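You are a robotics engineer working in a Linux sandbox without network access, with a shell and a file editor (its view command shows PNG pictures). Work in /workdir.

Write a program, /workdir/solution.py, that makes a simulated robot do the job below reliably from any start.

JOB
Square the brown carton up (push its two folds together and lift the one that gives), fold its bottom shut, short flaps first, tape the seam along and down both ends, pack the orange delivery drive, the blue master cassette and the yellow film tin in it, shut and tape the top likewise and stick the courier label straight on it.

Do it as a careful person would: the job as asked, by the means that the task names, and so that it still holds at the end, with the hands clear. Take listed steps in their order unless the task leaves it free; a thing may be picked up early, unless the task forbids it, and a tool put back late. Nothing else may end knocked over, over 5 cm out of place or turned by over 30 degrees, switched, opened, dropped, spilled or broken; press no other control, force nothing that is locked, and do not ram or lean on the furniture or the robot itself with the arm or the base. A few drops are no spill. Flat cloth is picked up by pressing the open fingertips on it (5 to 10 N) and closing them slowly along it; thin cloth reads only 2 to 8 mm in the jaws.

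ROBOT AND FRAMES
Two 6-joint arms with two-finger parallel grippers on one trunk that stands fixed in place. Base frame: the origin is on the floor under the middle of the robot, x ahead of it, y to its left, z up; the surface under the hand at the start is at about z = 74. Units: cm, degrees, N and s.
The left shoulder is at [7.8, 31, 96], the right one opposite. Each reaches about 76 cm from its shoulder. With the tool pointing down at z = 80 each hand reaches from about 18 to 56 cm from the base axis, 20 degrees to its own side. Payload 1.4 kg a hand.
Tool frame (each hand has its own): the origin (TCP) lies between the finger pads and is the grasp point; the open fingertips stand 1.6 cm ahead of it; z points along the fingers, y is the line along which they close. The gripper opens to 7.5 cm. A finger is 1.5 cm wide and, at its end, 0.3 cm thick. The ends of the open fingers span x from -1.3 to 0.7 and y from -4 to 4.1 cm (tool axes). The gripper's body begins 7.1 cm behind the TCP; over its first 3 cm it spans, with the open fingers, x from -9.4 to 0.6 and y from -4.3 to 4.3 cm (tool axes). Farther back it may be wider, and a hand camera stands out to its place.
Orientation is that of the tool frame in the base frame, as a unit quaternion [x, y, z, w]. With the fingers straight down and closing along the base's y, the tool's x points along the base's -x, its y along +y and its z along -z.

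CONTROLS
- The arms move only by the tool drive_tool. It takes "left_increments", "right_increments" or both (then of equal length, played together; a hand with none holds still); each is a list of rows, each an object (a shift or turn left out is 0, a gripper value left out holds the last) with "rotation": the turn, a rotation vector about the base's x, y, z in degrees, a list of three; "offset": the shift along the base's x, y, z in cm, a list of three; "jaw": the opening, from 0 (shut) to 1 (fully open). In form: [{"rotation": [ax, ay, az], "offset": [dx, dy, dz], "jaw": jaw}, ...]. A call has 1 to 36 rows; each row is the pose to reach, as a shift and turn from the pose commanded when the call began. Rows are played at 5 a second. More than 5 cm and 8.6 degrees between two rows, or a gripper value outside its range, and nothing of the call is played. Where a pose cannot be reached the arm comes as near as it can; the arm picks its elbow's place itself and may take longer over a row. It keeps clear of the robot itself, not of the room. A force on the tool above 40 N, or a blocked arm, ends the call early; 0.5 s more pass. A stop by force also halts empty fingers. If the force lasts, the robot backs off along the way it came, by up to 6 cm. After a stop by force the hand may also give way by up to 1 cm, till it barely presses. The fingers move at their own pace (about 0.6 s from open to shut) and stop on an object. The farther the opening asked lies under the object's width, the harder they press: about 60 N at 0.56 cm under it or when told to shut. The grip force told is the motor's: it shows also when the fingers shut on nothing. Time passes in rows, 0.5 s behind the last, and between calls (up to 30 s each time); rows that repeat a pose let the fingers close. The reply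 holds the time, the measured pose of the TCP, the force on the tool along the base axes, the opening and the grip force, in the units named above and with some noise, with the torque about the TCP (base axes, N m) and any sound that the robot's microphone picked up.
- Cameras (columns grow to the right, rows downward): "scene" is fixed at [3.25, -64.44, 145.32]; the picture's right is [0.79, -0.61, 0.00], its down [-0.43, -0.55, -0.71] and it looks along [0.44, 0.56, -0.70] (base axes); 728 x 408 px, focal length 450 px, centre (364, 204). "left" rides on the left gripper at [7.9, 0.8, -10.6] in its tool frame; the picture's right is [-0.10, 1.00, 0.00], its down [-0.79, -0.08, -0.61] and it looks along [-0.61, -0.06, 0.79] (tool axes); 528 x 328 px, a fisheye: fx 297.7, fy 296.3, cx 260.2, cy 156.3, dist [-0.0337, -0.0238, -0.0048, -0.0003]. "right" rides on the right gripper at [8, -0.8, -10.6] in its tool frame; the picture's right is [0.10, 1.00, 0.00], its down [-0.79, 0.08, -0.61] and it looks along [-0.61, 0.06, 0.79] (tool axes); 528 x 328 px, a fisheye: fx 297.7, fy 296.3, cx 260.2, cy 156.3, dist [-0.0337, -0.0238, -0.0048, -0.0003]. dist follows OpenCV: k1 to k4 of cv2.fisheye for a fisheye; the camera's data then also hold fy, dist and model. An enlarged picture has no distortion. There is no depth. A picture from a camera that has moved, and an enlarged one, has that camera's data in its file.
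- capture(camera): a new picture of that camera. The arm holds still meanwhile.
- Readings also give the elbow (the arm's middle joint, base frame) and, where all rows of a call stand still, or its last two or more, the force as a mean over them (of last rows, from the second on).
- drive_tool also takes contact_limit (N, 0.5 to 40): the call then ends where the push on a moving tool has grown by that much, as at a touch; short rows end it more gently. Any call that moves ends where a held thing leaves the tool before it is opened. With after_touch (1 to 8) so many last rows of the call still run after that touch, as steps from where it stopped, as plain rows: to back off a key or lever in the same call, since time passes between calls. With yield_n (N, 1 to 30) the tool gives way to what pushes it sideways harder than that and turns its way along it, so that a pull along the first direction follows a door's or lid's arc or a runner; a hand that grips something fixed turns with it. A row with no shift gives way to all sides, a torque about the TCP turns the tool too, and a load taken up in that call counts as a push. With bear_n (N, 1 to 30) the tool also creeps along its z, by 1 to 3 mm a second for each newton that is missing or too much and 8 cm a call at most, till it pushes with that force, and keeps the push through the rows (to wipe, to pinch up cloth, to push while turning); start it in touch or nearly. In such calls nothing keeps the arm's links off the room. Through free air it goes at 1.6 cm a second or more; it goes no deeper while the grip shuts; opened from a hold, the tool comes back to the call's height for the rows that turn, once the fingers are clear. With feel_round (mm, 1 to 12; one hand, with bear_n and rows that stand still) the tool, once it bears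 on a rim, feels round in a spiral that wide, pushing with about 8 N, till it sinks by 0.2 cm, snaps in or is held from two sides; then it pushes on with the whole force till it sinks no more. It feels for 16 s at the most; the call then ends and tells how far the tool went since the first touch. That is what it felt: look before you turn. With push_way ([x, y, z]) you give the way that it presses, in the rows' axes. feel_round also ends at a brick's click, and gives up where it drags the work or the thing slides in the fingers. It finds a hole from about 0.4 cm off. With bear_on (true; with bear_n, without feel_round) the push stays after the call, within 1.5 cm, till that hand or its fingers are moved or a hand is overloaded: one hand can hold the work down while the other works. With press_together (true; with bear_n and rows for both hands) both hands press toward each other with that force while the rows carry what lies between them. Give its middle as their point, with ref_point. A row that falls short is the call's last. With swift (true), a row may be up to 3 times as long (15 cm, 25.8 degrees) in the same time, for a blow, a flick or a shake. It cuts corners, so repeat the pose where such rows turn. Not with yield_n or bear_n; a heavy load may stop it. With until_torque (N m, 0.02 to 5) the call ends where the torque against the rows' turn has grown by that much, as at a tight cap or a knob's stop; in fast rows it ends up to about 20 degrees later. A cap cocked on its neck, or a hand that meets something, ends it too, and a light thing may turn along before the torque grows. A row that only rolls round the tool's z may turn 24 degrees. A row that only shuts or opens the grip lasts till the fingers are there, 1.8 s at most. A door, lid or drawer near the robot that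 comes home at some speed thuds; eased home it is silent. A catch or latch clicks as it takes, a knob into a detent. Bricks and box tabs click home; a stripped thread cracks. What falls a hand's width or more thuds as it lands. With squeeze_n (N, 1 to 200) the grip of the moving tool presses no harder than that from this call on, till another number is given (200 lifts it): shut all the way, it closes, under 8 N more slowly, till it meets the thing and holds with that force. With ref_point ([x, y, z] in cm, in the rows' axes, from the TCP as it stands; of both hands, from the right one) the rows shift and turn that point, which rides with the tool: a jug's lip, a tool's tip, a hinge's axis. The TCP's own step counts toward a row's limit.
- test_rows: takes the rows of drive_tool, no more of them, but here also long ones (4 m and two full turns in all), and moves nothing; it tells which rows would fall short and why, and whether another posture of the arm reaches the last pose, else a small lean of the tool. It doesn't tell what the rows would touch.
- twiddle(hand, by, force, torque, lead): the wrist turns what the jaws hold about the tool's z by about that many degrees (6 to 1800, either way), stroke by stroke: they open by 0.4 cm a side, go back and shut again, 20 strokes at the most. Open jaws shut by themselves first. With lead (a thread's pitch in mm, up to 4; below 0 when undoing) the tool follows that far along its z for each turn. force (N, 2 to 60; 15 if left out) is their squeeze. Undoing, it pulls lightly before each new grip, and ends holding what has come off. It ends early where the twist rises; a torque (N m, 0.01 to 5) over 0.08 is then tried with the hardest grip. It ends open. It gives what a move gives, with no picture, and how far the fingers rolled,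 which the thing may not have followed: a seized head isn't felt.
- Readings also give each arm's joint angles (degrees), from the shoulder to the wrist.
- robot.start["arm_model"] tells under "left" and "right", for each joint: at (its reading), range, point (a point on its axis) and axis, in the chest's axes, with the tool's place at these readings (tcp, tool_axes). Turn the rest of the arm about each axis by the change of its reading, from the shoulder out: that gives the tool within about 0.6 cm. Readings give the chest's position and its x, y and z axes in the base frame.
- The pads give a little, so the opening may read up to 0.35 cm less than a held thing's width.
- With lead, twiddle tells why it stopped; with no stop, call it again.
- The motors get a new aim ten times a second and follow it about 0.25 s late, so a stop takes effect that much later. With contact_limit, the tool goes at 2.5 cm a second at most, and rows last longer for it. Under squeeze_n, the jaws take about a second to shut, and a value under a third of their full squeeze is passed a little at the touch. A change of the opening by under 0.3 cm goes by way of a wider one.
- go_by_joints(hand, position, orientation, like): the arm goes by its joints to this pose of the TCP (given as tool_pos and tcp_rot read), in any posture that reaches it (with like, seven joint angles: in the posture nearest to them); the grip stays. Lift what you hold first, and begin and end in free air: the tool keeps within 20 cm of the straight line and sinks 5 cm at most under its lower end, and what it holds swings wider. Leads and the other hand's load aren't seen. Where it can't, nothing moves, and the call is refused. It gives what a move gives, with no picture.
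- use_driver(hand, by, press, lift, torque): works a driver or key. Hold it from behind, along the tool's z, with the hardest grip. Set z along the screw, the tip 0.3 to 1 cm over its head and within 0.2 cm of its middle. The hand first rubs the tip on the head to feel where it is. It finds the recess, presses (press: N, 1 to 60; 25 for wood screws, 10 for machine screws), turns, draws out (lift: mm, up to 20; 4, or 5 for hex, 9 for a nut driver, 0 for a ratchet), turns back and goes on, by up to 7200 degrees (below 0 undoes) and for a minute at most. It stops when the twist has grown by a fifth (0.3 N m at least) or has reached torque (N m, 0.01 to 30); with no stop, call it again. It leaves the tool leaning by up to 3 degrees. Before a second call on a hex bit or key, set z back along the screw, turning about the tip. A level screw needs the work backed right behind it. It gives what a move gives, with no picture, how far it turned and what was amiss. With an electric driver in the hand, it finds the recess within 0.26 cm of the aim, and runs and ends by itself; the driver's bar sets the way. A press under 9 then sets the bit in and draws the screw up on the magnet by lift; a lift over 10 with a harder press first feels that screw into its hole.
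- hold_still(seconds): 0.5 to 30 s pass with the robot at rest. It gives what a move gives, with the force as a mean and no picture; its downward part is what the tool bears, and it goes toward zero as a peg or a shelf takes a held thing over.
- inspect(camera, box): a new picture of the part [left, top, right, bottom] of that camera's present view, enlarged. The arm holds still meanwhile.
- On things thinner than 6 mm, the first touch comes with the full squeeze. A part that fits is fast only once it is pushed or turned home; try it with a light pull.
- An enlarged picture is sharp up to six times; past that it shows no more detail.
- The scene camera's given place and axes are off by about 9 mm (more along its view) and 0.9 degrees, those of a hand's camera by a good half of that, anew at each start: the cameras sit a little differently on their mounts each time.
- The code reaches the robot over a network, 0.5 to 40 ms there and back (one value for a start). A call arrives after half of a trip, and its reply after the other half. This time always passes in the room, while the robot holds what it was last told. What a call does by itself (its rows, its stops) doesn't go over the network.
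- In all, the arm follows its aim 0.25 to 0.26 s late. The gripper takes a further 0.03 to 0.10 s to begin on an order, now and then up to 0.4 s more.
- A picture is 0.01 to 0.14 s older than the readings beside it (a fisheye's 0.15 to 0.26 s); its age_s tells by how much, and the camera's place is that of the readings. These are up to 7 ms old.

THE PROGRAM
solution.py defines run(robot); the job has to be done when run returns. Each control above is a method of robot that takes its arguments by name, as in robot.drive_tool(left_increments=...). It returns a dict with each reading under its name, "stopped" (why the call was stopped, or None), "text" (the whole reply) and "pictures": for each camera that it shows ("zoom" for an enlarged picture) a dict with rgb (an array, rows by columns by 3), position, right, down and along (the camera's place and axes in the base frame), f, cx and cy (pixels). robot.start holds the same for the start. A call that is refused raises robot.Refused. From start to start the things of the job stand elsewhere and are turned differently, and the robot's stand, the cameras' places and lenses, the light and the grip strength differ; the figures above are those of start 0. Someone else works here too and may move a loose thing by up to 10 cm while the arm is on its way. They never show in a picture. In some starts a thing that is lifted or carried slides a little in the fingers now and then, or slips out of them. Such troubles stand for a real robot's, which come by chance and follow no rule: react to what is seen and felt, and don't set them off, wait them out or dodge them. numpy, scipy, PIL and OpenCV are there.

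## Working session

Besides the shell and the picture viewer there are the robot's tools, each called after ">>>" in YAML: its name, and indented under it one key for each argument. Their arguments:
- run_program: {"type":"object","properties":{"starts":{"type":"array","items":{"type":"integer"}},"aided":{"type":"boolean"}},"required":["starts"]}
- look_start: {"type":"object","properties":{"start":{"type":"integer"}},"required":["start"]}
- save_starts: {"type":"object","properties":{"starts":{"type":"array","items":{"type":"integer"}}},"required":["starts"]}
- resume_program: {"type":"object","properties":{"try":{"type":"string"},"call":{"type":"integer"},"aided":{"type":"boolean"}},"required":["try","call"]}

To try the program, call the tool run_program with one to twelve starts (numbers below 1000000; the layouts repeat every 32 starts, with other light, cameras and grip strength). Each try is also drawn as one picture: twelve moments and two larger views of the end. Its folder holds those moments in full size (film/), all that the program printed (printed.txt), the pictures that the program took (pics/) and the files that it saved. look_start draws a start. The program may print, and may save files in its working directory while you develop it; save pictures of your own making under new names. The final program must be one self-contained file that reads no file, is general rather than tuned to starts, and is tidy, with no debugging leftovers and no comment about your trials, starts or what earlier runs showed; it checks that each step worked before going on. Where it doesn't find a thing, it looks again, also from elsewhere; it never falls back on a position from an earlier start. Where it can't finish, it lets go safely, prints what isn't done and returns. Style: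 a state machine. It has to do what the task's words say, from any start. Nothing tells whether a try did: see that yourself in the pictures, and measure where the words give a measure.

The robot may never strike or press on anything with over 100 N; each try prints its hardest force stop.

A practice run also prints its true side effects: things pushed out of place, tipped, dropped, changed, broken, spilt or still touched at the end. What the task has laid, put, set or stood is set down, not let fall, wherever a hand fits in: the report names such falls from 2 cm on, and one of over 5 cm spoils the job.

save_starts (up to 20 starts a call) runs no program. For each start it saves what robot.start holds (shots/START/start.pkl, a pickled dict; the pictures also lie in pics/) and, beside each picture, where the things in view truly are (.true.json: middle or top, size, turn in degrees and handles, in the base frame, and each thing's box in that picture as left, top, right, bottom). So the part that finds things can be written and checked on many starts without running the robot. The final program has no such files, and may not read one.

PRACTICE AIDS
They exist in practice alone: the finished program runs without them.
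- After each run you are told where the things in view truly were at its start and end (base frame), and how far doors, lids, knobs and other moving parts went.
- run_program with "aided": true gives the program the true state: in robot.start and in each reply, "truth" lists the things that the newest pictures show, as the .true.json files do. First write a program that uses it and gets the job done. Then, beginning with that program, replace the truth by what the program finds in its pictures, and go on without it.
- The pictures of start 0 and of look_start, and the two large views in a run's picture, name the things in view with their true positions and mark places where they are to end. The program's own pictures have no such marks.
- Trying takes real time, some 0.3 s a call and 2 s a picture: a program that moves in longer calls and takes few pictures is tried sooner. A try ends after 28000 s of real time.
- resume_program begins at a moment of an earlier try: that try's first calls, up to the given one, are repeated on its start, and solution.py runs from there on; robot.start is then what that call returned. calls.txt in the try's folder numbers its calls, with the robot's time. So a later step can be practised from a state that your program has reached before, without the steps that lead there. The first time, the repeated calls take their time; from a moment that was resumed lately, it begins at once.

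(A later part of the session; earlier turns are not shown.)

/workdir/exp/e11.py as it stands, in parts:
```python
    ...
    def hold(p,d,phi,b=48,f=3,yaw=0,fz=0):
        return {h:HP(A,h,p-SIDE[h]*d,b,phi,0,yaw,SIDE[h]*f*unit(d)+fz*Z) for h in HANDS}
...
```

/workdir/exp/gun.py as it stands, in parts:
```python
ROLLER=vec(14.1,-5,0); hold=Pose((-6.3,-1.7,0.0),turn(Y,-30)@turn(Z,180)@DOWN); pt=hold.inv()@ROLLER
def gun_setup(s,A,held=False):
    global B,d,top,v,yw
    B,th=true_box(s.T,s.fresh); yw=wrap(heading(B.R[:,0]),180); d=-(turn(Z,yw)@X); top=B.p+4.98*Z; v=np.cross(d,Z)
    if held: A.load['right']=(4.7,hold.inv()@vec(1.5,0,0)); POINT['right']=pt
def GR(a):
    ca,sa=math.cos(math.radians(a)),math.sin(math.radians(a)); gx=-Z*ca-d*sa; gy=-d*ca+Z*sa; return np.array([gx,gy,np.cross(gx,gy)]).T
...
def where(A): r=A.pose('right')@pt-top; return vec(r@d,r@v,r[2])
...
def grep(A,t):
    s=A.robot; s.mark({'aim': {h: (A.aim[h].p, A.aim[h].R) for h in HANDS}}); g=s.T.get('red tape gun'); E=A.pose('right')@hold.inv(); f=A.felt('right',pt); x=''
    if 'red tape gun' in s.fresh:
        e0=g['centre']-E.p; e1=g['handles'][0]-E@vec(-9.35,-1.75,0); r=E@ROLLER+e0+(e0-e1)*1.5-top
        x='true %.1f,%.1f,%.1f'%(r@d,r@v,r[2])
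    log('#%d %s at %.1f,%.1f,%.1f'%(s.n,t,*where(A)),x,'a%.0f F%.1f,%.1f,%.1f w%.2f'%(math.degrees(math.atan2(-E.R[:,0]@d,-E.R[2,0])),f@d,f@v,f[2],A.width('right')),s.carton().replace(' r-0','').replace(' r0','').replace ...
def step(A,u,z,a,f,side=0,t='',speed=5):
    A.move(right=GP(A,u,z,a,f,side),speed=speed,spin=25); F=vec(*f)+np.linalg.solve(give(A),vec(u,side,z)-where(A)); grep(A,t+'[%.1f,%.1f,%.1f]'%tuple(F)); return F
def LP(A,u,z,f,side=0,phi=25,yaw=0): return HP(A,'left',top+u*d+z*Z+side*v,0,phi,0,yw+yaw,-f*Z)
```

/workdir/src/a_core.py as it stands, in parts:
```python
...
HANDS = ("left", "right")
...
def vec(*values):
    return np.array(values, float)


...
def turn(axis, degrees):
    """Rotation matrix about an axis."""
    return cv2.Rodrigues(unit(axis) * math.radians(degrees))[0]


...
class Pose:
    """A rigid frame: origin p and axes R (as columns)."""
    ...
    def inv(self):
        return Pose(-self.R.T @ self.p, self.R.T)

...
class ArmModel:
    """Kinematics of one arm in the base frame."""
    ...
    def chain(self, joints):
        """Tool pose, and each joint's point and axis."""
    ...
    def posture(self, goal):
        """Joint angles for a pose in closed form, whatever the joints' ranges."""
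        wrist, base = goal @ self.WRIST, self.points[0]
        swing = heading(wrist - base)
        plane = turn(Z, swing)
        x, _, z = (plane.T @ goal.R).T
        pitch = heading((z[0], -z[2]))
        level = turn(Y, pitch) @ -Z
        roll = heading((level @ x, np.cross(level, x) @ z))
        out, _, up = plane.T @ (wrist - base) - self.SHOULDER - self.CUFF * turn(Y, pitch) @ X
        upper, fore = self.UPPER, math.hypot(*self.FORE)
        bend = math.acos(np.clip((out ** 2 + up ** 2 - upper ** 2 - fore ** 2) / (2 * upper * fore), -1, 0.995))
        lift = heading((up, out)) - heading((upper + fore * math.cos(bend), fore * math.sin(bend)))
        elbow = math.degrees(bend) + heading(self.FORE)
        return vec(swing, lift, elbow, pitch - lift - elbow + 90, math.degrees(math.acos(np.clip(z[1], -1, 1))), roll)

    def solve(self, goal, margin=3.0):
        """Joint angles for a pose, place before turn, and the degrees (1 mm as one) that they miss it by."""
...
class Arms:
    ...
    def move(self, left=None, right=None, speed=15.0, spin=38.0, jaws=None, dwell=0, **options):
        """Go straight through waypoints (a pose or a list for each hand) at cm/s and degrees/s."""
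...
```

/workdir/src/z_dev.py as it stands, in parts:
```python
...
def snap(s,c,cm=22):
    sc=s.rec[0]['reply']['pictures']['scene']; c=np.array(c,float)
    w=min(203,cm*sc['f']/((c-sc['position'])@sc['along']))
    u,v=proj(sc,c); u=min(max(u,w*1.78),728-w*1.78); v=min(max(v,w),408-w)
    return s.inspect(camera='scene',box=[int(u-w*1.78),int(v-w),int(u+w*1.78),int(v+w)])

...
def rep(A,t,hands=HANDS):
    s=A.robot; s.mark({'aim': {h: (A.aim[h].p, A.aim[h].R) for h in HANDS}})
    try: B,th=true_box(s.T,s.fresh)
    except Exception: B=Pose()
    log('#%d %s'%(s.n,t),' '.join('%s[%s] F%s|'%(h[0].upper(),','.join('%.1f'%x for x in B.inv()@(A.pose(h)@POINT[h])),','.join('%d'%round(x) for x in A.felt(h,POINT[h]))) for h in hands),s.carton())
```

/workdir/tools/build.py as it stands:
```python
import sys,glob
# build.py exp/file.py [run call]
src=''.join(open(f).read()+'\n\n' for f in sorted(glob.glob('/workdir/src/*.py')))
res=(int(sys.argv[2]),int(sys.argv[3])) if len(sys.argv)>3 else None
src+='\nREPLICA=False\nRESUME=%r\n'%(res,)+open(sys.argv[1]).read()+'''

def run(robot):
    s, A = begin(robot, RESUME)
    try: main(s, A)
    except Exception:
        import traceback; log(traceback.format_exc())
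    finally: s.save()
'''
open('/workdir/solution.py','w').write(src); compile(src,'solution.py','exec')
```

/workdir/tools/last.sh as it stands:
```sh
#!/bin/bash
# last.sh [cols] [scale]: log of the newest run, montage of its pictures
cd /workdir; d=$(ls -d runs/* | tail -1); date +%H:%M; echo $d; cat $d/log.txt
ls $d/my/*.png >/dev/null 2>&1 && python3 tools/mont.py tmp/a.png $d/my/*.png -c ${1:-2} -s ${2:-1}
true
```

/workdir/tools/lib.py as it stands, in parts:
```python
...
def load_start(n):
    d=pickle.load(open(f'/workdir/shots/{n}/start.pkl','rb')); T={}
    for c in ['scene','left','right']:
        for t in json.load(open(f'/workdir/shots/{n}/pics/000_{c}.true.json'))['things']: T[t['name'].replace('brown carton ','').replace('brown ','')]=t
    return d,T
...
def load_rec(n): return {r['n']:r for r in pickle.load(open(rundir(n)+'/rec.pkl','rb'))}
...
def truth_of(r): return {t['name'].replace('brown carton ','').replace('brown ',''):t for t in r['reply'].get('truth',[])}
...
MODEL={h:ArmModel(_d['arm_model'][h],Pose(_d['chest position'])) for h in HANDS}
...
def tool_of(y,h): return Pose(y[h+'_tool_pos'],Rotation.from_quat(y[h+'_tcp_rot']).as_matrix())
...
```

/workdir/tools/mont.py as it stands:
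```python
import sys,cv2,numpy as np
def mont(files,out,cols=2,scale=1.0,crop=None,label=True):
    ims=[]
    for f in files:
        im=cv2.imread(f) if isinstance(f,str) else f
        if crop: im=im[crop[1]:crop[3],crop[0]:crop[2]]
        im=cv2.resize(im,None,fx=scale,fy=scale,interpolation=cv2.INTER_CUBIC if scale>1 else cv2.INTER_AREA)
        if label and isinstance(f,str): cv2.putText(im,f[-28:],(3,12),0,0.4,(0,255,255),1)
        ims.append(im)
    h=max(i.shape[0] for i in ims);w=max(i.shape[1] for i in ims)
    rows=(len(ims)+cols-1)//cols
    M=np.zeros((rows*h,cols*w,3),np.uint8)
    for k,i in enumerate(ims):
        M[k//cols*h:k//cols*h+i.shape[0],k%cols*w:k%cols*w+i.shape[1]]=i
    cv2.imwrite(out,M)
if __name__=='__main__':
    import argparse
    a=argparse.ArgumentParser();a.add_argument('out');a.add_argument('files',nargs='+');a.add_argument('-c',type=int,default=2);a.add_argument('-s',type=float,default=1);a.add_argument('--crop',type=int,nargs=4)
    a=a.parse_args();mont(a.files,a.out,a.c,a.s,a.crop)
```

View /workdir/tmp/a.png

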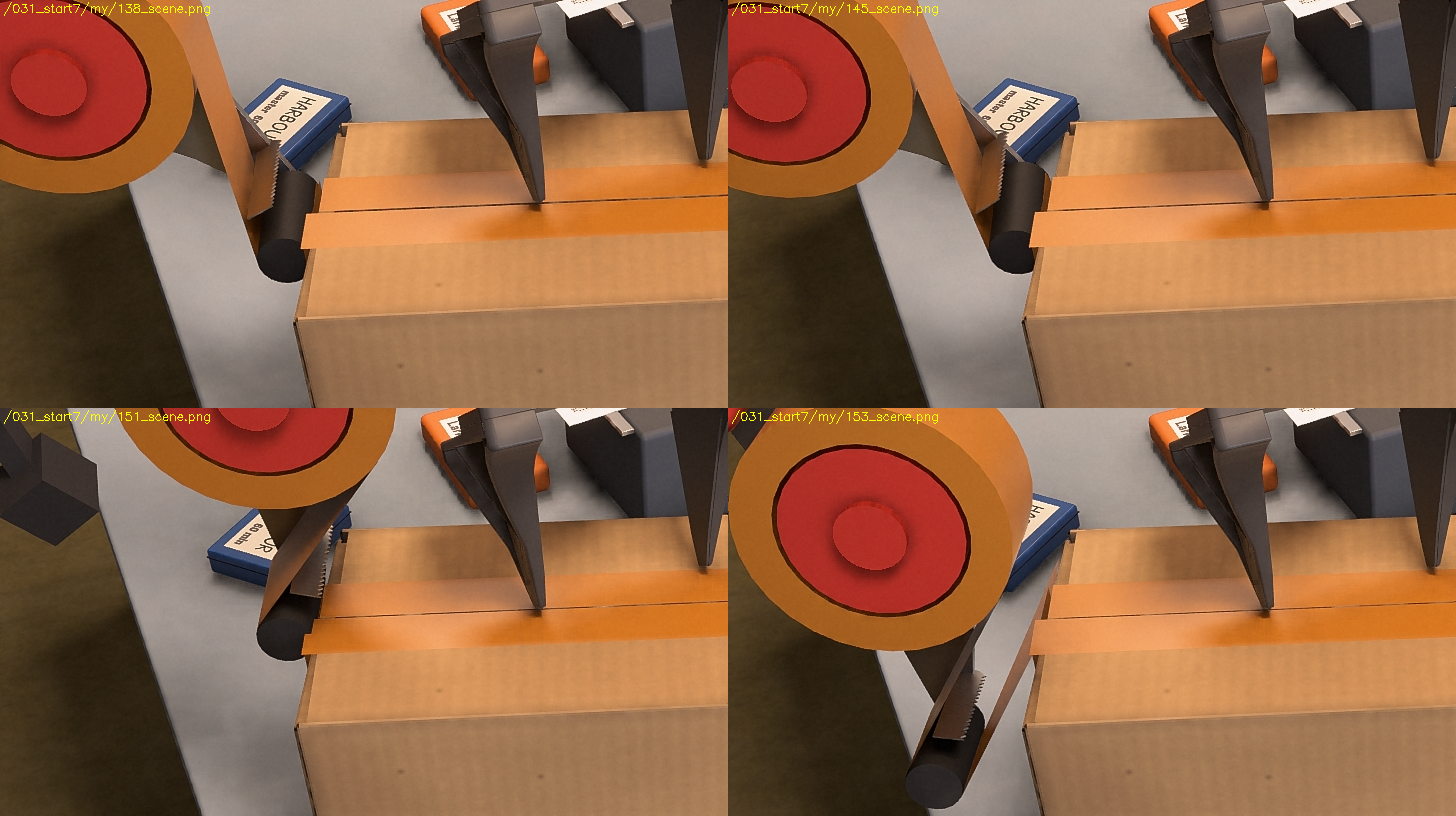

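```bash
cd /workdir && cat > tmp/t.py <<'E'
exec(open('tools/lib.py').read()); exec(open('exp/gun.py').read())
rec=load_rec(31); d0,_=load_start(7); M=ArmModel(d0['arm_model']['right'],Pose(d0['chest position']))
print(truth_of(rec[137])['red tape gun'])
print([t['name'] for t in rec[137]['reply']['truth'] if 'carton' not in t['name']])
for n in (126,129,130,131,132,135,136,137,139,141,142,143,144,146,148,150,152):
    r=rec[n]; y=r['reply']; q=np.array(y['right_joint angles'])[ArmModel.USED]; aim=Pose(*r['state']['aim']['right']); P,pts,ax=M.chain(q); T=tool_of(y,'right')
    qa=M.solve(aim@T.inv()@P,0)[0]; tau=(q-qa)*M.STIFFNESS; G=P@hold.inv()
    tau+=np.cross(ax,G@vec(1.5,0,0)-pts)@(4.7*Z)
    J=np.hstack([np.cross(ax,G@ROLLER-pts),ax]); w=np.linalg.solve(J,tau)
    F=np.array(y['right_force'])+4.7*Z; Mo=np.array(y['right_wrist_torque'])*100+np.cross(G@vec(1.5,0,0)-P.p,4.7*Z)+np.cross(P.p-G@ROLLER,F)
    print(n,q.round(0),(q-qa).round(1),'Fg',(G.R.T@w[:3]).round(1),'Mg',(G.R.T@w[3:]).round(0),'| rd',(G.R.T@F).round(1),(G.R.T@Mo).round(0),'cam',(P@vec(8.7,0,-11.6)).round(0))
E
python3 tmp/t.py
```

```text
{'name': 'red tape gun', 'centre': [23.0, 0.6, 99.0], 'size': [30.7, 12.5, 5.8], 'yaw': -19.0, 'tilt': 87, 'foot_top_z': [87.4, 110.7], 'handles': [[14.1, 3.5, 100.9]]}
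['orange delivery drive', 'blue master cassette', 'yellow film tin', 'courier label', 'red tape gun']
126 [ 20.   1.  88.  37.  54. -40.] [-0.5 -0.4 -0.6 -1.8 -0.6 -0.5] Fg [-6.5  4.   1. ] Mg [-38.  22. -72.] | rd [-6.7  4.  -0.7] [ -0.  -2. -43.] cam [ 40. -22. 111.]
129 [ 57. -26. 121.  18.  96. -39.] [-0.  -0.3 -0.8 -2.7  1.  -1.4] Fg [-5.7  4.8 -1.5] Mg [-15. -61. -38.] | rd [-5.8  5.7 -1.3] [  2. -16. -38.] cam [ 25. -16. 110.]
130 [ 68. -28. 128.  12. 109. -41.] [-0.4 -0.2 -0.9 -1.4  1.2 -1.8] Fg [-4.9  7.5 -2. ] Mg [ -59.  -97. -120.] | rd [-6.7  5.7 -2. ] [ -8. -47. -31.] cam [ 22. -15. 108.]
131 [ 79. -28. 134.   5. 121. -43.] [-0.  -0.3 -0.7 -0.1  1.5 -1.8] Fg [-6.1  6.3 -0.3] Mg [-40. -74. -74.] | rd [-3.9  4.8 -0.4] [ -1. -10. -15.] cam [ 20. -14. 107.]
132 [ 88. -25. 141.  -8. 131. -48.] [-0.3 -0.6 -0.2  0.2  1.2 -2.2] Fg [-1.6  6.9  2.3] Mg [-23.  90. -89.] | rd [-4.2  5.9  1.3] [  6.  21. -24.] cam [ 17. -13. 105.]
135 [ 92. -22. 143. -11. 137. -50.] [-0.4 -0.1  0.7  2.9 -2.2  1.3] Fg [1.9 5.5 2.9] Mg [ -67.  127. -160.] | rd [-1.1  2.5 -0.1] [ -8.  -0. -27.] cam [ 16. -13. 104.]
136 [100. -15. 143. -15. 146. -49.] [-0.3  0.6  0.3  3.2 -2.8  2.8] Fg [-2.  4. -2.] Mg [-123. -146. -161.] | rd [0.1 1.6 0.5] [ -8.   8. -30.] cam [ 13. -12. 103.]
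137 [100. -11. 147. -25. 146. -50.] [ 0.   0.1 -0.2  2.6 -2.2  2.4] Fg [-4.5  6.2 -0.3] Mg [-146. -126. -218.] | rd [-2.6  2.5 -0.2] [ -8. -18. -23.] cam [ 13. -12. 100.]
139 [100. -12. 149. -28. 145. -52.] [ 1.6  0.6  0.2 -0.1 -3.2  2.6] Fg [-8.2 -2.3  0.9] Mg [ 52. -21. 120.] | rd [-8.5  0.8 -0.4] [ -8. -36.  12.] cam [ 13. -12. 100.]
141 [100. -12. 149. -28. 145. -52.] [ 2.2  0.2  0.  -1.5 -6.2  4.8] Fg [-9.3 -1.7  3.2] Mg [32. 70. 49.] | rd [-8.7 -3.  -0.1] [ -0. -13.  62.] cam [ 13. -12. 100.]
142 [100. -10. 149. -29. 146. -52.] [ 1.2 -0.8 -0.4 -0.1 -4.7  1.5] Fg [-6.3  7.6  4.9] Mg [-109.  125. -217.] | rd [-4.1  4.5  1.9] [ -3.  58. -43.] cam [ 13. -12.  99.]
143 [101.  -8. 150. -33. 147. -54.] [ 1.7 -0.8 -1.  -1.4 -4.2  0.3] Fg [-9.6  7.3  3.2] Mg [ -86.   50. -157.] | rd [-8.9  2.7  1.6] [-5. 15.  4.] cam [ 13. -11.  99.]
144 [101.  -6. 150. -37. 147. -55.] [ 2.  -0.9 -1.3 -1.7 -3.5 -1.3] Fg [-12.    7.5   2.7] Mg [ -73.   13. -114.] | rd [-12.3   2.4  -0.9] [ -2. -48.  60.] cam [ 13. -11.  98.]
146 [ 94. -18. 146. -21. 138. -46.] [ 2.1 -0.5 -1.3 -3.2 -3.5 -0.2] Fg [-13.4   2.    0.2] Mg [  4. -53.  53.] | rd [-12.7   2.1  -1.3] [-14. -66.  33.] cam [ 15. -11. 101.]
148 [ 76. -29. 136.  -2. 114. -35.] [ 2.8 -0.8 -1.6 -4.9 -6.1  3.7] Fg [-16.5  -4.3  -1.7] Mg [  49. -122.  167.] | rd [-13.2  -0.6  -1.5] [ -3. -62.  34.] cam [ 19. -13. 105.]
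150 [ 55. -28. 127.   7.  87. -28.] [ 2.  -1.7 -0.9 -2.  -8.4  6.8] Fg [-12.   -4.7   2.4] Mg [50. 97. 82.] | rd [-12.9  -3.4   0.7] [ 21. -19.  28.] cam [ 25. -14. 107.]
152 [ 73. -28. 133.   9. 108. -25.] [ 0.   1.2  1.2  2.7 -1.2  1.8] Fg [ 0.3 -0.5 -2.1] Mg [ 16. -29.  25.] | rd [-2.5 -0.3 -3.5] [ -9. -68.  22.] cam [ 18. -13. 103.]
```

```bash
cd /workdir && cat > tmp/t.py <<'E'
exec(open('tools/lib.py').read()); exec(open('exp/gun.py').read())
rec=load_rec(31)
for n in (126,127,128,129,130,131,132,135,136,137,139,140,141,142,143,144,146,147,148,149,150,152):
    g=truth_of(rec[n])['red tape gun']; print(n,g['centre'],g['handles'],g['yaw'],g['tilt'],g['foot_top_z'])
T=truth_of(rec[144])
for k,v in T.items():
    if 'wall' in k or 'bottom' in k or k=='carton': print(k,{a:b for a,b in v.items() if a!='name'})
print(rec[144]['reply']['text'][:900])
E
python3 tmp/t.py; python3 tools/mont.py tmp/a.png runs/031_start7/my/138_scene.png runs/031_start7/my/145_scene.png -c 2 -s 3 --crop 180 100 400 330
```

```text
126 [47.5, -9.3, 106.6] [[43.8, -8.0, 115.3]] -21.0 89 [90.2, 123.0]
127 [43.2, -7.4, 106.7] [[38.6, -5.7, 114.8]] -22.0 89 [90.1, 123.3]
128 [38.4, -6.0, 106.5] [[32.7, -3.8, 113.8]] -22.0 88 [90.0, 123.0]
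129 [34.7, -4.7, 106.0] [[28.0, -2.1, 112.2]] -22.0 87 [89.9, 122.0]
130 [32.3, -3.7, 105.2] [[24.9, -0.9, 110.5]] -22.0 86 [89.9, 120.6]
131 [29.7, -2.6, 104.3] [[21.7, 0.3, 108.5]] -21.0 86 [89.9, 118.7]
132 [27.1, -0.7, 103.1] [[18.6, 1.9, 106.2]] -17.0 88 [89.9, 116.2]
135 [26.2, -0.9, 102.4] [[17.5, 2.0, 104.9]] -19.0 86 [89.9, 114.8]
136 [23.2, 0.4, 101.2] [[14.4, 3.3, 103.1]] -19.0 85 [89.5, 112.9]
137 [23.0, 0.6, 99.0] [[14.1, 3.5, 100.9]] -19.0 87 [87.4, 110.7]
139 [23.0, 0.8, 99.0] [[14.1, 3.5, 100.9]] -17.0 88 [87.4, 110.6]
140 [23.1, 0.8, 99.0] [[14.1, 3.5, 100.9]] -17.0 88 [87.4, 110.6]
141 [23.1, 0.8, 99.1] [[14.1, 3.4, 100.9]] -17.0 88 [87.5, 110.7]
142 [22.9, 1.0, 98.8] [[13.9, 3.7, 100.4]] -17.0 87 [87.4, 110.1]
143 [22.8, 1.0, 98.5] [[13.8, 3.8, 100.0]] -17.0 88 [87.4, 109.6]
144 [22.6, 1.2, 98.2] [[13.6, 4.1, 99.4]] -18.0 88 [87.4, 109.0]
146 [24.6, 0.6, 100.7] [[16.1, 3.5, 103.8]] -19.0 90 [87.7, 113.6]
147 [26.9, -0.1, 102.7] [[19.1, 2.7, 107.4]] -19.0 91 [87.9, 117.4]
148 [28.6, -0.7, 103.7] [[21.5, 1.9, 109.5]] -20.0 91 [88.1, 119.3]
149 [30.6, -1.3, 104.6] [[24.4, 1.0, 111.4]] -20.0 91 [88.3, 120.8]
150 [32.5, -2.0, 105.1] [[27.2, -0.1, 112.8]] -20.0 90 [88.5, 121.6]
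152 [27.2, -2.2, 99.9] [[21.7, 1.1, 106.9]] -35.0 82 [83.3, 116.5]
carton {'centre': [46.8, -1.9, 85.4], 'size': [20.0, 9.6, 0.4], 'yaw': 160.0, 'tilt': 90, 'foot_top_z': [80.6, 90.2]}
front bottom flap {'centre': [45.6, -5.1, 90.2], 'handles': [[47.8, -8.5, 90.3]], 'moves': 'turns', 'axis': [0.94, -0.35, 0.0], 'pivot': [46.8, -1.9, 90.2], 'now': 89.2, 'shut_open': [90.0, 0.0]}
left bottom flap {'centre': [50.7, -10.4, 89.8], 'handles': [[47.6, -11.3, 89.8]], 'moves': 'turns', 'axis': [-0.39, -0.92, 0.0], 'pivot': [53.8, -11.7, 89.8], 'now': 89.8, 'shut_open': [90.0, 0.0]}
back bottom flap {'centre': [42.8, -11.2, 90.2], 'handles': [[40.6, -7.7, 90.2]], 'moves': 'turns', 'axis': [-0.94, 0.35, 0.0], 'pivot': [41.6, -14.3, 90.2], 'now': 90.2, 'shut_open': [90.0, 0.0]}
left wall {'centre': [53.8, -11.7, 85.4], 'moves': 'turns', 'axis': [0.0, 0.0, 1.0], 'pivot': [51.1, -17.6, 85.4], 'now': 87.5, 'shut_open': [90.0, 0.0]}
right bottom flap {'centre': [37.7, -5.8, 89.8], 'handles': [[40.8, -4.9, 89.8]], 'moves': 'turns', 'axis': [0.39, 0.92, 0.0], 'pivot': [34.7, -4.6, 89.8], 'now': 89.8, 'shut_open': [90.0, 0.0]}
back wall {'centre': [41.6, -14.3, 85.4], 'moves': 'turns', 'axis': [0.0, 0.0, 1.0], 'pivot': [32.3, -10.6, 85.4], 'now': 92.5, 'shut_open': [90.0, 0.0]}
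right wall {'centre': [34.7, -4.6, 85.4], 'moves': 'turns', 'axis': [0.0, 0.0, 1.0], 'pivot': [37.4, 1.4, 85.4], 'now': 87.5, 'shut_open': [90.0, 0.0]}
t: 202.3
left_tool_pos: [46.83, -7.75, 92.01]
left_tcp_rot: [0.668, 0.682, -0.217, 0.205]
left_force: [-0.1, 1.1, 18.6]
left_wrist_torque: [-0.08, 0.49, -0.08]
left_width: 7.47
left_grip_force: 0.1
left_joint angles: [37.8, 58.8, 0.0, 32.7, 66.0, 62.8, -45.6]
left_elbow: [25.4, 14.9, 109.7]
right_tool_pos: [15.75, 2.84, 99.47]
right_tcp_rot: [0.634, -0.423, 0.152, -0.63]
right_force: [-9.7, 4.1, 2.2]
right_wrist_torque: [-0.2, -0.26, -0.3]
right_width: 2.19
right_grip_force: 51.6
right_joint angles: [101.2, -6.1, 0.0, 150.5, -37.1, 147.3, -55.2]
right_elbow: [6.18, -30.8, 122.2]
right joints allow a turn about the tool's z of: [170.0, -60.0]
chest position: [-0.06, 0.01, 96.0]
chest axes: [[1.0, 0.0, 0.0005], [0.0, 1.0, -0.0001], [-0.0005, 0.0001, 1.0]]
```

View /workdir/tmp/a.png

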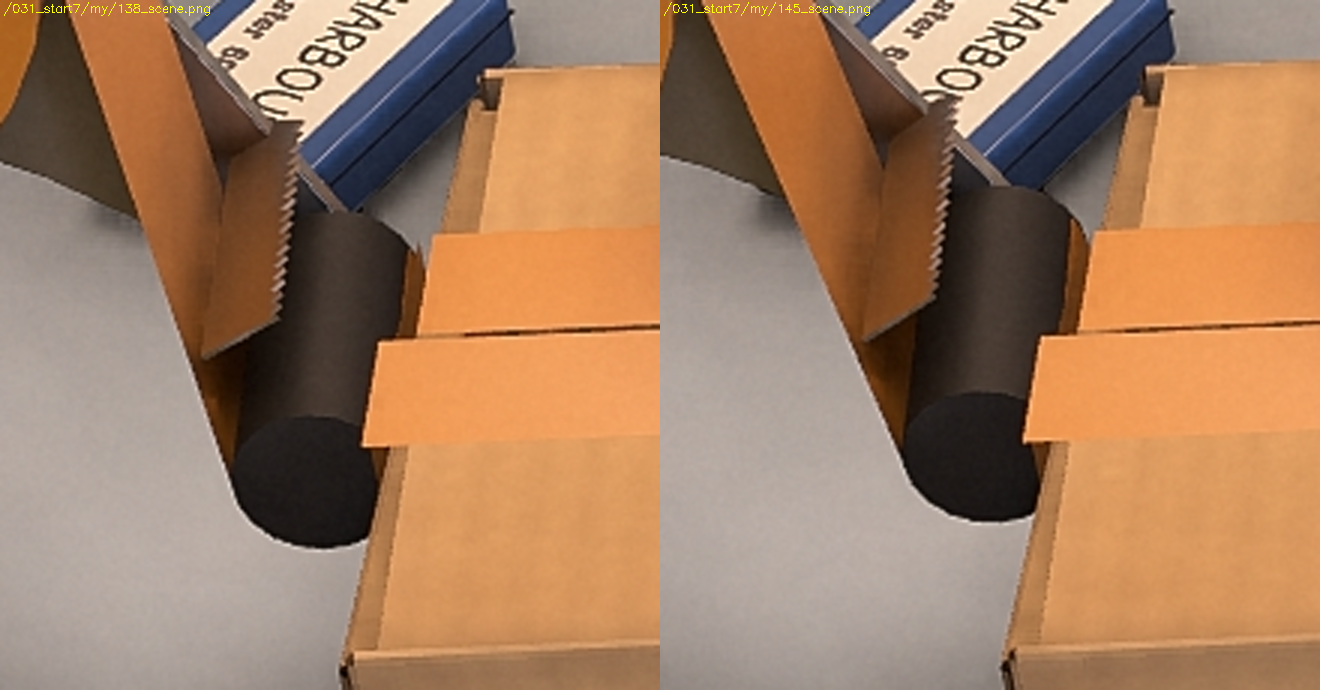

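```bash
cd /workdir && cat > tmp/t.py <<'E'
exec(open('tools/lib.py').read()); exec(open('exp/gun.py').read())
d=-(turn(Z,-20)@X); v=np.cross(d,Z); top=vec(44.2,-8.2,90.4)
for run,lo in ((28,102),(29,112),(31,126)):
  rec=load_rec(run)
  for n,r in rec.items():
    y=r['reply']
    if n<lo or 'right_force' not in y or 'red tape gun' not in truth_of(r): continue
    g=truth_of(r)['red tape gun']; c=np.array(g['centre']); e=c-g['handles'][0]; a=math.degrees(math.atan2(-e@d,-e[2]))-10.6
    R=GR(a); p=c+R@ROLLER-top; F=np.array(y['right_force'])+4.7*Z
    print(n,'u %.1f z %.1f a %.0f tilt %d F %.1f %.1f %.1f'%(p@d,p[2],a,g['tilt'],F@d,F@v,F[2]),y.get('heard') or '')
E
python3 tmp/t.py
```

```text
103 u -12.9 z -5.0 a 2 tilt 90 F -5.4 1.1 3.2 
104 u -12.9 z -4.8 a 2 tilt 90 F 3.6 -1.0 -1.0 
105 u -11.8 z -4.7 a 4 tilt 90 F -4.8 1.1 3.0 
106 u -11.6 z -4.6 a 3 tilt 90 F 1.0 -0.2 -0.8 
107 u -11.6 z -4.6 a 3 tilt 90 F -1.5 -0.7 -0.4 
108 u -11.6 z -4.6 a 3 tilt 90 F -2.1 -0.4 -0.9 rip
109 u -11.6 z -3.4 a 4 tilt 90 F 0.2 -1.4 -1.7 
110 u -11.6 z -3.1 a 3 tilt 89 F -0.1 -1.7 -1.5 
111 u -11.7 z -1.9 a 3 tilt 90 F -9.3 1.6 3.8 
112 u -11.6 z 0.0 a 4 tilt 90 F 4.5 -2.3 -2.9 
113 u -11.3 z 0.6 a 3 tilt 91 F 3.1 -1.5 -1.3 rip
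114 u -9.9 z 2.1 a 4 tilt 91 F -5.7 2.4 4.2 
115 u -8.9 z 1.5 a 2 tilt 90 F -3.7 0.9 3.8 
116 u -8.0 z 1.7 a 1 tilt 90 F -7.0 2.4 5.2 
118 u -7.9 z 1.5 a 5 tilt 90 F -5.5 0.8 8.0 rip
119 u -7.7 z 1.4 a 4 tilt 90 F 2.7 -0.7 4.2 
120 u -7.0 z 1.3 a 8 tilt 90 F -6.1 1.6 9.8 
121 u -4.8 z 1.3 a 8 tilt 89 F -2.5 0.9 8.4 rip
123 u -5.1 z 1.3 a 8 tilt 89 F -1.6 -0.3 7.8 
124 u -5.1 z 1.3 a 8 tilt 89 F -1.6 0.6 7.5 
126 u -1.9 z 1.3 a 14 tilt 89 F -2.1 0.7 7.5 rip
127 u 0.9 z 1.3 a 21 tilt 89 F -1.4 1.1 5.6 rip
128 u 3.7 z 1.4 a 29 tilt 88 F -1.7 -0.1 5.0 rip
129 u 5.2 z 1.5 a 39 tilt 87 F -1.0 1.2 8.1 rip
130 u 6.2 z 1.4 a 46 tilt 86 F 0.6 2.0 8.8 
131 u 7.3 z 1.4 a 53 tilt 86 F 0.0 0.3 6.2 rip
132 u 8.9 z 1.3 a 60 tilt 88 F 0.3 -1.6 7.2 rip
133 u 8.9 z 1.4 a 60 tilt 88 F -0.5 0.1 5.6 
135 u 8.9 z 1.4 a 64 tilt 86 F -0.2 0.1 2.7 
136 u 11.5 z 0.8 a 68 tilt 85 F -0.8 -0.5 1.4 
137 u 11.7 z -1.3 a 68 tilt 87 F 1.2 0.2 3.4 rip
139 u 11.8 z -1.3 a 68 tilt 88 F 7.4 0.2 4.3 
140 u 11.7 z -1.3 a 68 tilt 88 F 8.2 0.7 2.9 
141 u 11.6 z -1.1 a 68 tilt 88 F 9.1 -0.0 1.0 
142 u 11.7 z -1.2 a 70 tilt 87 F 1.9 -2.1 5.7 
143 u 11.7 z -1.4 a 70 tilt 88 F 7.1 -1.8 5.9 
144 u 11.6 z -1.3 a 72 tilt 88 F 10.5 0.5 6.9 
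146 u 11.6 z -1.0 a 60 tilt 90 F 9.5 0.4 8.7 
147 u 11.5 z -0.6 a 50 tilt 91 F 6.0 0.4 6.2 
148 u 11.5 z -0.5 a 42 tilt 91 F 9.0 0.0 9.8 
149 u 11.5 z -0.3 a 34 tilt 91 F 10.0 -1.8 10.0 
150 u 11.5 z -0.2 a 26 tilt 90 F 8.8 -2.7 9.7 
152 u 15.0 z -5.1 a 31 tilt 82 F 1.5 3.4 2.2 
```

```bash
cd /workdir
python3 - <<'E'
s=open('exp/gun.py').read()
s=s.replace("""        e0=g['centre']-E.p; e1=g['handles'][0]-E@vec(-9.35,-1.75,0); r=E@ROLLER+e0+(e0-e1)*1.5-top
        x='true %.1f,%.1f,%.1f'%(r@d,r@v,r[2])""","""        c=np.array(g['centre']); e=c-g['handles'][0]; a=math.degrees(math.atan2(-e@d,-e[2]))-10.6; r=c+GR(a)@ROLLER-top
        x='true u%.1f z%.1f a%.0f t%d'%(r@d,r[2],a,g['tilt'])""")
open('exp/gun.py','w').write(s)
E
cat exp/gun.py - > exp/e20.py <<'E'
def main(s,A):
    gun_setup(s,A,True); c=lambda F:np.clip(F,-1.2,1.2)
    F=c(step(A,15,-4.2,52,(0,0,0),t='tilt'))
    for f in (0,2,4,6): step(A,12.3,-4.2,52,(-f,F[1],0),t='f%.1f'%f)
    snap(s,top+10*d,7)
    for a in (44,37,30,23,16): step(A,where(A)[0],where(A)[2],a,(-4,0,0),t='a%d'%a)
    snap(s,top+10*d,7)
    for u in (15,18): step(A,u,-3,20,(0,0,0),t='away')
    snap(s,top+10*d,9)
    step(A,18,0,20,(0,0,0),side=-8,t='away'); step(A,12,5,20,(0,0,0),side=-25,t='away',speed=15)
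    A.move(left=[LP(A,-3,0.4,0,0,35,-70),LP(A,-3,6,0,0,35,-70),LP(A,16,3,0,0,15,0)]); s.capture(camera='left')
    A.move(left=[LP(A,-3,6,0,0,35,-70),LP(A,-15,3,0,3,10,-110)]); s.capture(camera='left'); rep(A,'end')
E
python3 tools/build.py exp/e20.py 31 152
```

```text
(no output)
```

>>> resume_program:
  try: "031_start7"
  call: 152
  aided: true

```text
start 7: the program ran to its end; ended at 245 s after 22 calls; force stops 0; side effects: cc gun is still touched; cc carton front bottom is still touched; picture: runs/032_start7/film.png
truly, at the start (base frame, cm): brown carton middle [38.5, -2.8, 74.2], turned -79.0 degrees; orange delivery drive middle [51.6, 28.0, 75.0], turned -88.0 degrees; brown carton inside top [34.4, -3.6, 80.8], turned -79.0 degrees; blue master cassette middle [37.4, 24.3, 74.8], turned -139.0 degrees; yellow film tin middle [60.0, 6.1, 75.0], turned -176.0 degrees; courier label middle [59.3, 22.2, 81.5], turned -86.0 degrees; brown carton front bottom flap middle [30.5, -4.3, 74.2], turned to 0.0 degrees (shut 90.0, open 0.0); brown carton back bottom flap middle [32.9, -17.1, 75.0], turned to 0.0 degrees (shut 90.0, open 0.0); brown carton left bottom flap middle [30.2, -0.8, 74.8], turned to 0.0 degrees (shut 90.0, open 0.0); brown carton back wall middle [40.9, -15.5, 75.0], turned to 178.0 degrees (shut 90.0, open 0.0); brown carton left wall middle [37.8, 0.7, 74.8], turned to 2.0 degrees (shut 90.0, open 0.0); brown carton right bottom flap middle [34.0, -20.4, 74.4], turned to -0.0 degrees (shut 90.0, open 0.0); brown carton right wall middle [41.6, -19.0, 74.4], turned to 2.0 degrees (shut 90.0, open 0.0); brown carton front top flap middle [46.5, -1.2, 74.2], turned to 0.0 degrees (shut 90.0, open 0.0); brown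 carton left top flap middle [45.4, 2.1, 74.8], turned to 0.0 degrees (shut 90.0, open 0.0); brown carton back top flap middle [48.9, -14.0, 75.0], turned to 0.0 degrees (shut 90.0, open 0.0)
truly, at the end (base frame, cm): brown carton middle [46.8, -2.0, 85.4], turned 160.0 degrees; orange delivery drive middle [51.6, 28.0, 75.0], turned -88.0 degrees; brown carton inside top [44.5, -8.3, 89.6], turned 160.0 degrees; blue master cassette middle [37.4, 24.3, 74.8], turned -139.0 degrees; courier label middle [59.3, 22.2, 81.5], turned -86.0 degrees; red tape gun middle [23.9, -28.6, 111.3], turned -62.0 degrees; brown carton left bottom flap middle [50.7, -10.5, 89.8], turned to 89.6 degrees (shut 90.0, open 0.0); brown carton left wall middle [53.8, -11.8, 85.4], turned to 87.5 degrees (shut 90.0, open 0.0); brown carton front bottom flap middle [45.7, -5.1, 90.2], turned to 89.6 degrees (shut 90.0, open 0.0); brown carton back bottom flap middle [42.8, -11.3, 90.2], turned to 89.9 degrees (shut 90.0, open 0.0); brown carton left top flap middle [53.8, -11.8, 77.7], turned to -0.0 degrees (shut 90.0, open 0.0); brown carton back wall middle [41.6, -14.4, 85.4], turned to 92.5 degrees (shut 90.0, open 0.0); brown carton right bottom flap middle [37.7, -5.9, 89.8], turned to 89.6 degrees (shut 90.0, open 0.0); carton leaflet middle [77.9, -11.5, 87.3], turned -90.0 degrees; brown carton back top flap middle [41.7, -14.3, 77.3], turned to 0.8 degrees (shut 90.0, open 0.0); brown carton right wall middle [34.7, -4.7, 85.4], turned to 87.5 degrees (shut 90.0, open 0.0)
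truly, parts that move: brown carton front bottom flap turns from 90 (shut) to 0 (open) degrees: 0 at the start, 0 to 89.6 on the way, 89.6 at the end; brown carton back bottom flap turns from 90 (shut) to 0 (open) degrees: 0 at the start, 0 to 90.4 on the way, 89.9 at the end; brown carton left bottom flap turns from 90 (shut) to 0 (open) degrees: 0 at the start, 0 to 90.3 on the way, 89.6 at the end; brown carton back wall turns from 90 (shut) to 0 (open) degrees: 178 at the start, 92.5 to 178 on the way, 92.5 at the end; brown carton left wall turns from 90 (shut) to 0 (open) degrees: 2 at the start, 2 to 87.5 on the way, 87.5 at the end; brown carton right bottom flap turns from 90 (shut) to 0 (open) degrees: -0 at the start, -0 to 90.3 on the way, 89.6 at the end; brown carton right wall turns from 90 (shut) to 0 (open) degrees: 2 at the start, 2 to 87.5 on the way, 87.5 at the end; brown carton front top flap turns from 90 (shut) to 0 (open) degrees: 0 at the start, -0.4 to 1 on the way, 0.3 at the end
```

```bash
cd /workdir && tools/last.sh 2 1
```

```text
05:01
runs/032_start7
#153 tilt[-1.7,1.2,-1.7] at 15.1,0.2,-3.8 true u13.6 z-4.2 a54 t82 a52 F1.1,-0.9,0.7 w2.19 box 44.2,-8.1,85.4 y-110 th88 bot 89/89/89/90
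#154 f0.0[-1.4,1.3,-1.6] at 13.1,1.4,-3.5 true u12.0 z-4.2 a54 t84 a51 F1.9,-1.5,2.1 w2.19 box 44.2,-8.1,85.4 y-110 th88 bot 89/89/89/90
#155 f2.0[-2.4,0.6,-1.0] at 12.8,1.2,-3.5 true u11.7 z-4.1 a54 t83 a51 F2.6,-0.7,1.1 w2.19 box 44.2,-8.1,85.4 y-110 th88 bot 89/89/89/90
#156 f4.0[-4.8,1.1,-1.2] at 12.7,1.0,-3.5 true u11.6 z-4.0 a55 t83 a52 F4.6,-0.9,1.1 w2.19 box 44.2,-8.1,85.4 y-110 th88 bot 89/89/89/90
#157 f6.0[-6.8,1.2,-1.3] at 12.6,0.8,-3.5 true u11.7 z-4.1 a54 t83 a52 F6.4,-0.9,0.9 w2.19 box 44.2,-8.1,85.4 y-110 th88 bot 89/89/89/90
#159 a44[-1.9,-2.4,1.4] at 12.5,0.9,-2.9 true u11.8 z-3.8 a46 t82 a44 F2.3,2.1,-0.8 w2.19 box 44.2,-8.1,85.4 y-110 th88 bot 89/89/89/90
  #160 heard: snap
#160 a37[-2.5,-1.9,1.3] at 12.4,0.9,-2.4 true u11.8 z-3.4 a38 t82 a37 F2.6,2.0,-1.1 w2.19 box 44.2,-8.1,85.4 y-110 th88 bot 89/89/89/90
#161 a30[-4.0,-0.3,-0.5] at 12.2,0.8,-1.6 true u12.3 z-2.9 a30 t81 a30 F4.0,0.2,0.7 w2.19 box 44.2,-8.1,85.4 y-110 th88 bot 89/89/89/90
#162 a23[-3.9,-0.4,-0.2] at 12.0,0.8,-1.0 true u12.3 z-2.1 a23 t81 a24 F3.8,0.8,-0.0 w2.19 box 44.2,-8.1,85.4 y-110 th88 bot 89/89/89/90
#163 a16[-4.0,-0.1,-1.0] at 11.5,1.0,0.0 true u12.1 z-0.9 a15 t82 a17 F4.0,0.1,1.1 w2.19 box 44.2,-8.1,85.4 y-110 th88 bot 89/89/89/90
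#165 away[-0.0,-0.1,-0.4] at 14.9,0.6,-2.5 true u14.5 z-3.6 a20 t80 a20 F0.0,0.1,0.4 w2.19 box 44.2,-8.1,85.4 y-110 th88 bot 89/89/89/89
#166 away[0.3,-0.7,0.1] at 17.8,0.8,-2.4 true u17.1 z-3.5 a20 t80 a20 F-0.0,0.7,-0.2 w2.19 box 44.2,-8.1,85.4 y-110 th88 bot 89/89/89/89
#168 away[0.4,-0.8,0.6] at 17.8,-7.5,0.3 true u17.6 z-0.7 a20 t81 a20 F-0.3,0.7,-0.3 w2.19 box 44.2,-8.1,85.4 y-110 th88 bot 89/89/89/89
#169 away[-1.1,3.8,-4.1] at 8.9,-28.9,6.8 true u9.9 z6.5 a26 t80 a29 F-1.7,2.0,-2.9 w2.19 box 44.2,-8.1,85.4 y-110 th88 bot 89/89/89/89
  #173 left hand out of reach, approached as far as the arm can: row 8 (row 8: joint 6 at its end (1 is at the shoulder); short by 0.1 cm and 6.0 degrees)
#174 end L[14.8,-4.2,-8.3] F23,-15,26| R[-8.7,28.9,-11.9] F0,1,1| box 44.2,-8.2,85.4 y-110 r0 p180 th88 bot 89/89/89/89
```

View /workdir/tmp/a.png

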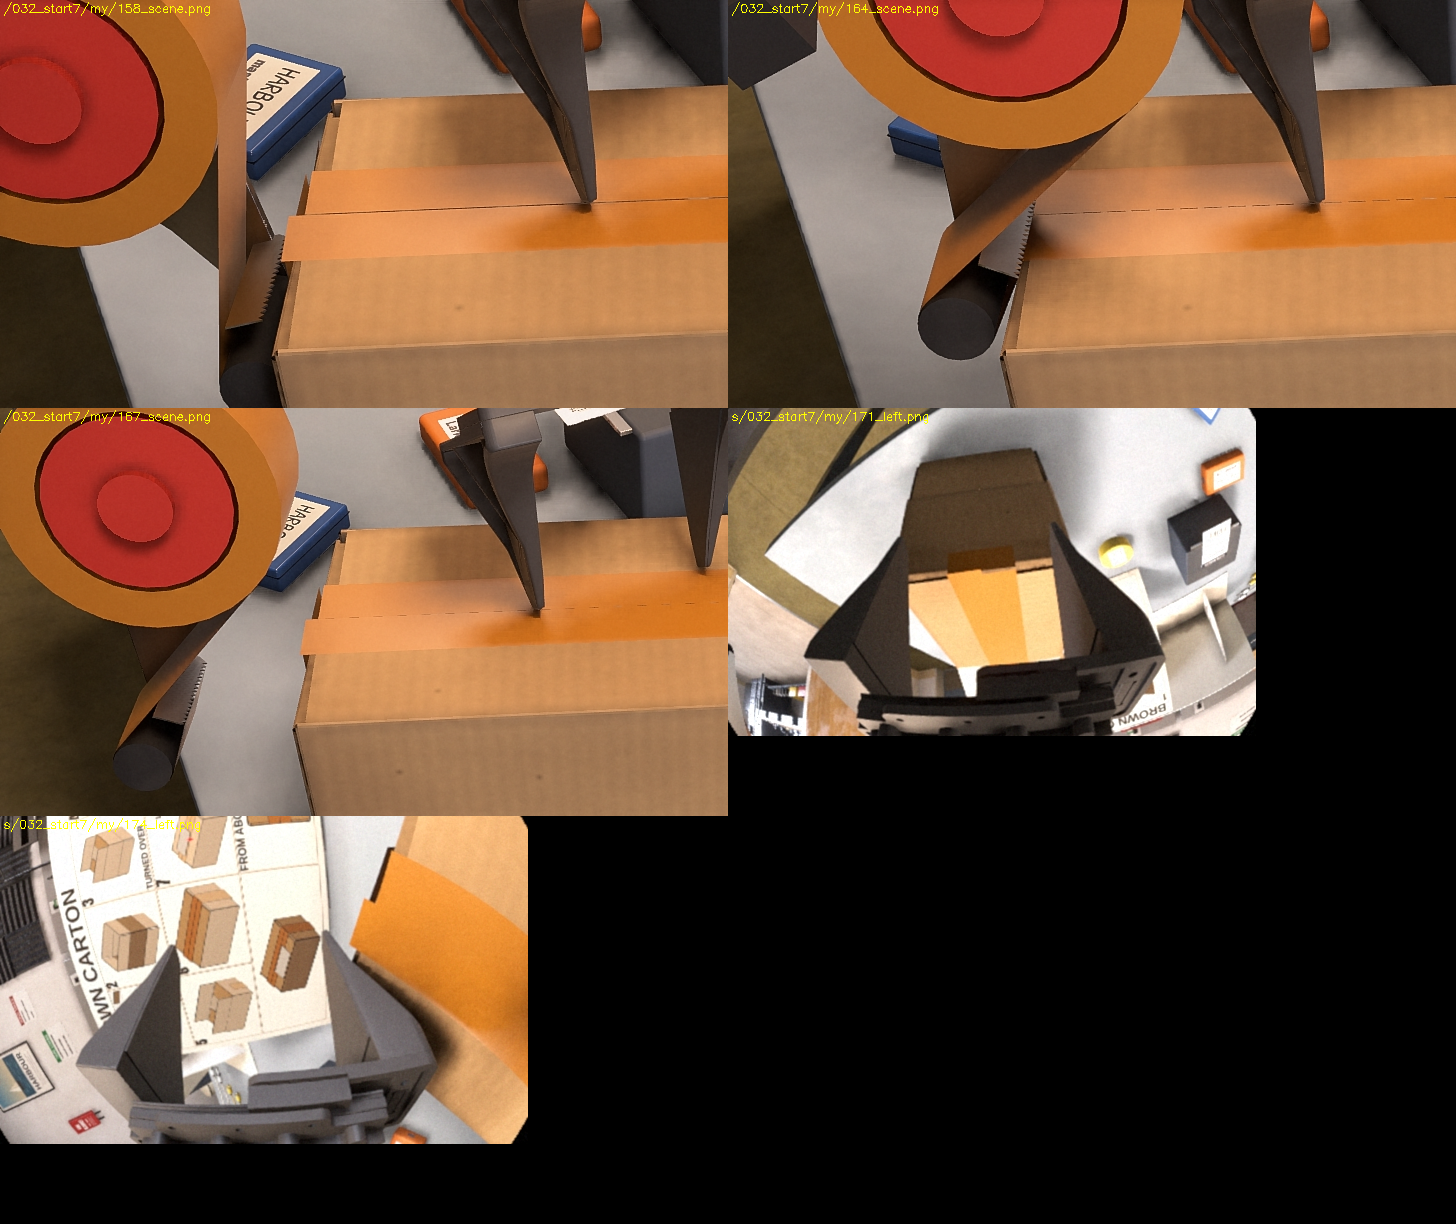

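```bash
cd /workdir
cat > tmp/t.py <<'E'
exec(open('tools/lib.py').read())
for h in HANDS:
    M=MODEL[h]; print(h,M.at,M.posture(M.tool),M.low,M.high); print(M.axes.round(2).tolist())
rec=load_rec(32)
for n in (170,172,173): print(rec[n]['reply']['left_joint angles'],[l for l in rec[n]['reply']['text'].split('\n') if 'left joints' in l], MODEL['left'].solve(tool_of(rec[n]['reply'],'left')))
E
python3 tmp/t.py
```

```text
left [-28.48  24.72  80.05  74.54  90.72 -28.24] [28.49 24.69 80.11 74.5  89.28 28.25] [-148.  -88.    2.  -88.    2. -118.] [173. 118. 175.  82. 178. 118.]
[[0.0, 0.0, -1.0], [-0.48, 0.88, 0.0], [-0.48, 0.88, 0.0], [-0.48, 0.88, 0.0], [0.88, 0.48, 0.01], [-0.0, -0.02, 1.0]]
right [16.62 23.27 82.12 74.35 89.55 16.54] [16.63 23.26 82.16 74.33 89.55 16.55] [-148.  -88.    2.  -88.    2. -118.] [173. 118. 175.  82. 178. 118.]
[[0.0, 0.0, 1.0], [-0.29, 0.96, 0.0], [-0.29, 0.96, 0.0], [-0.29, 0.96, 0.0], [-0.96, -0.29, -0.0], [0.0, 0.01, -1.0]]
[54.9, 24.4, 0.0, 82.1, 61.0, 98.5, 33.7] ["left joints allow a turn about the tool's z of: [160.0, -80.0]"] (array([54.93, 24.39, 82.02, 61.11, 98.49, 33.67]), np.float64(0.0012635905286297964))
[34.5, 44.5, 0.0, 64.0, 20.1, 89.8, 60.8] ["left joints allow a turn about the tool's z of: [180.0, -50.0]"] (array([34.48, 44.49, 63.95, 20.09, 89.75, 60.79]), np.float64(0.0006334561004770039))
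[37.7, 46.2, 0.0, 68.5, 16.7, 106.1, 117.5] ["left joints allow a turn about the tool's z of: [100.0, 0.0]"] (array([  49.59,   71.43,   24.63,   49.12,  131.32, -115.  ]), np.float64(120.31883604246205))
```

```bash
cd /workdir && python3 - <<'E'
s=open('src/a_core.py').read()
s=s.replace("""        return vec(swing, lift, elbow, pitch - lift - elbow + 90, math.degrees(math.acos(np.clip(z[1], -1, 1))), roll)
""","""        side, lean = np.sign(self.axes[0, 2]), math.degrees(math.asin(np.clip(z[1], -1, 1)))
        return vec(side * swing, lift, elbow, pitch - lift - elbow + 90, 90 - side * lean, side * roll)
""")
open('src/a_core.py','w').write(s)
E
python3 tmp/t.py | grep -v '^\[\['
cat exp/gun.py - > exp/e21.py <<'E'
def main(s,A):
    gun_setup(s,A,True); c=lambda F:np.clip(F,-1.2,1.2)
    step(A,12.8,-1.3,65,(-5,0.5,-2),t='f')
    for z in (-2,-2.7,-3.4,-4.1,-4.8,-5.5,-6.2,-6.9,-7.6): step(A,12.8,z,65,(-5,0.5,-6),t='z%.1f'%z)
    snap(s,top+10*d,7)
    for a in (55,46,38,30): step(A,where(A)[0],where(A)[2]-0.4,a,(-4,0,-1),t='a%d'%a)
    step(A,18,-3,30,(0,0,0),t='away')
    step(A,18,0,20,(0,0,0),side=-8,t='away',speed=10); step(A,8,5,10,(0,0,0),side=-25,t='away',speed=15)
    A.move(left=[LP(A,-3,0.4,0,0,35,-70),LP(A,-3,6,0,0,35,-70),LP(A,18,1,0,0,15,0)]); s.capture(camera='left')
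    A.move(left=[LP(A,14,5,0,0,15,0),LP(A,0,6,0,0,0,-120),LP(A,0,0.4,6,0,0,-120)])
    A.move(left=[LP(A,0,0.4,6,0,0,y) for y in range(-120,81,20)]+[LP(A,0,6,0,0,0,80)]); rep(A,'turned')
    A.move(left=[LP(A,14,5,0,0,15,0),LP(A,18,1,0,0,15,0)]); s.capture(camera='left'); snap(s,top,12)
E
python3 tools/build.py exp/e21.py 31 137
```

```text
left [-28.48  24.72  80.05  74.54  90.72 -28.24] [-28.49  24.69  80.11  74.5   90.72 -28.25] [-148.  -88.    2.  -88.    2. -118.] [173. 118. 175.  82. 178. 118.]
right [16.62 23.27 82.12 74.35 89.55 16.54] [16.63 23.26 82.16 74.33 89.55 16.55] [-148.  -88.    2.  -88.    2. -118.] [173. 118. 175.  82. 178. 118.]
[54.9, 24.4, 0.0, 82.1, 61.0, 98.5, 33.7] ["left joints allow a turn about the tool's z of: [160.0, -80.0]"] (array([54.93, 24.39, 82.02, 61.11, 98.49, 33.67]), np.float64(0.0007844333356013969))
[34.5, 44.5, 0.0, 64.0, 20.1, 89.8, 60.8] ["left joints allow a turn about the tool's z of: [180.0, -50.0]"] (array([34.49, 44.51, 63.94, 20.09, 89.76, 60.8 ]), np.float64(0.0977268089148627))
[37.7, 46.2, 0.0, 68.5, 16.7, 106.1, 117.5] ["left joints allow a turn about the tool's z of: [100.0, 0.0]"] (array([ 37.48,  46.  ,  69.09,  15.61, 105.42, 115.  ]), np.float64(2.3148586778796774))
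```

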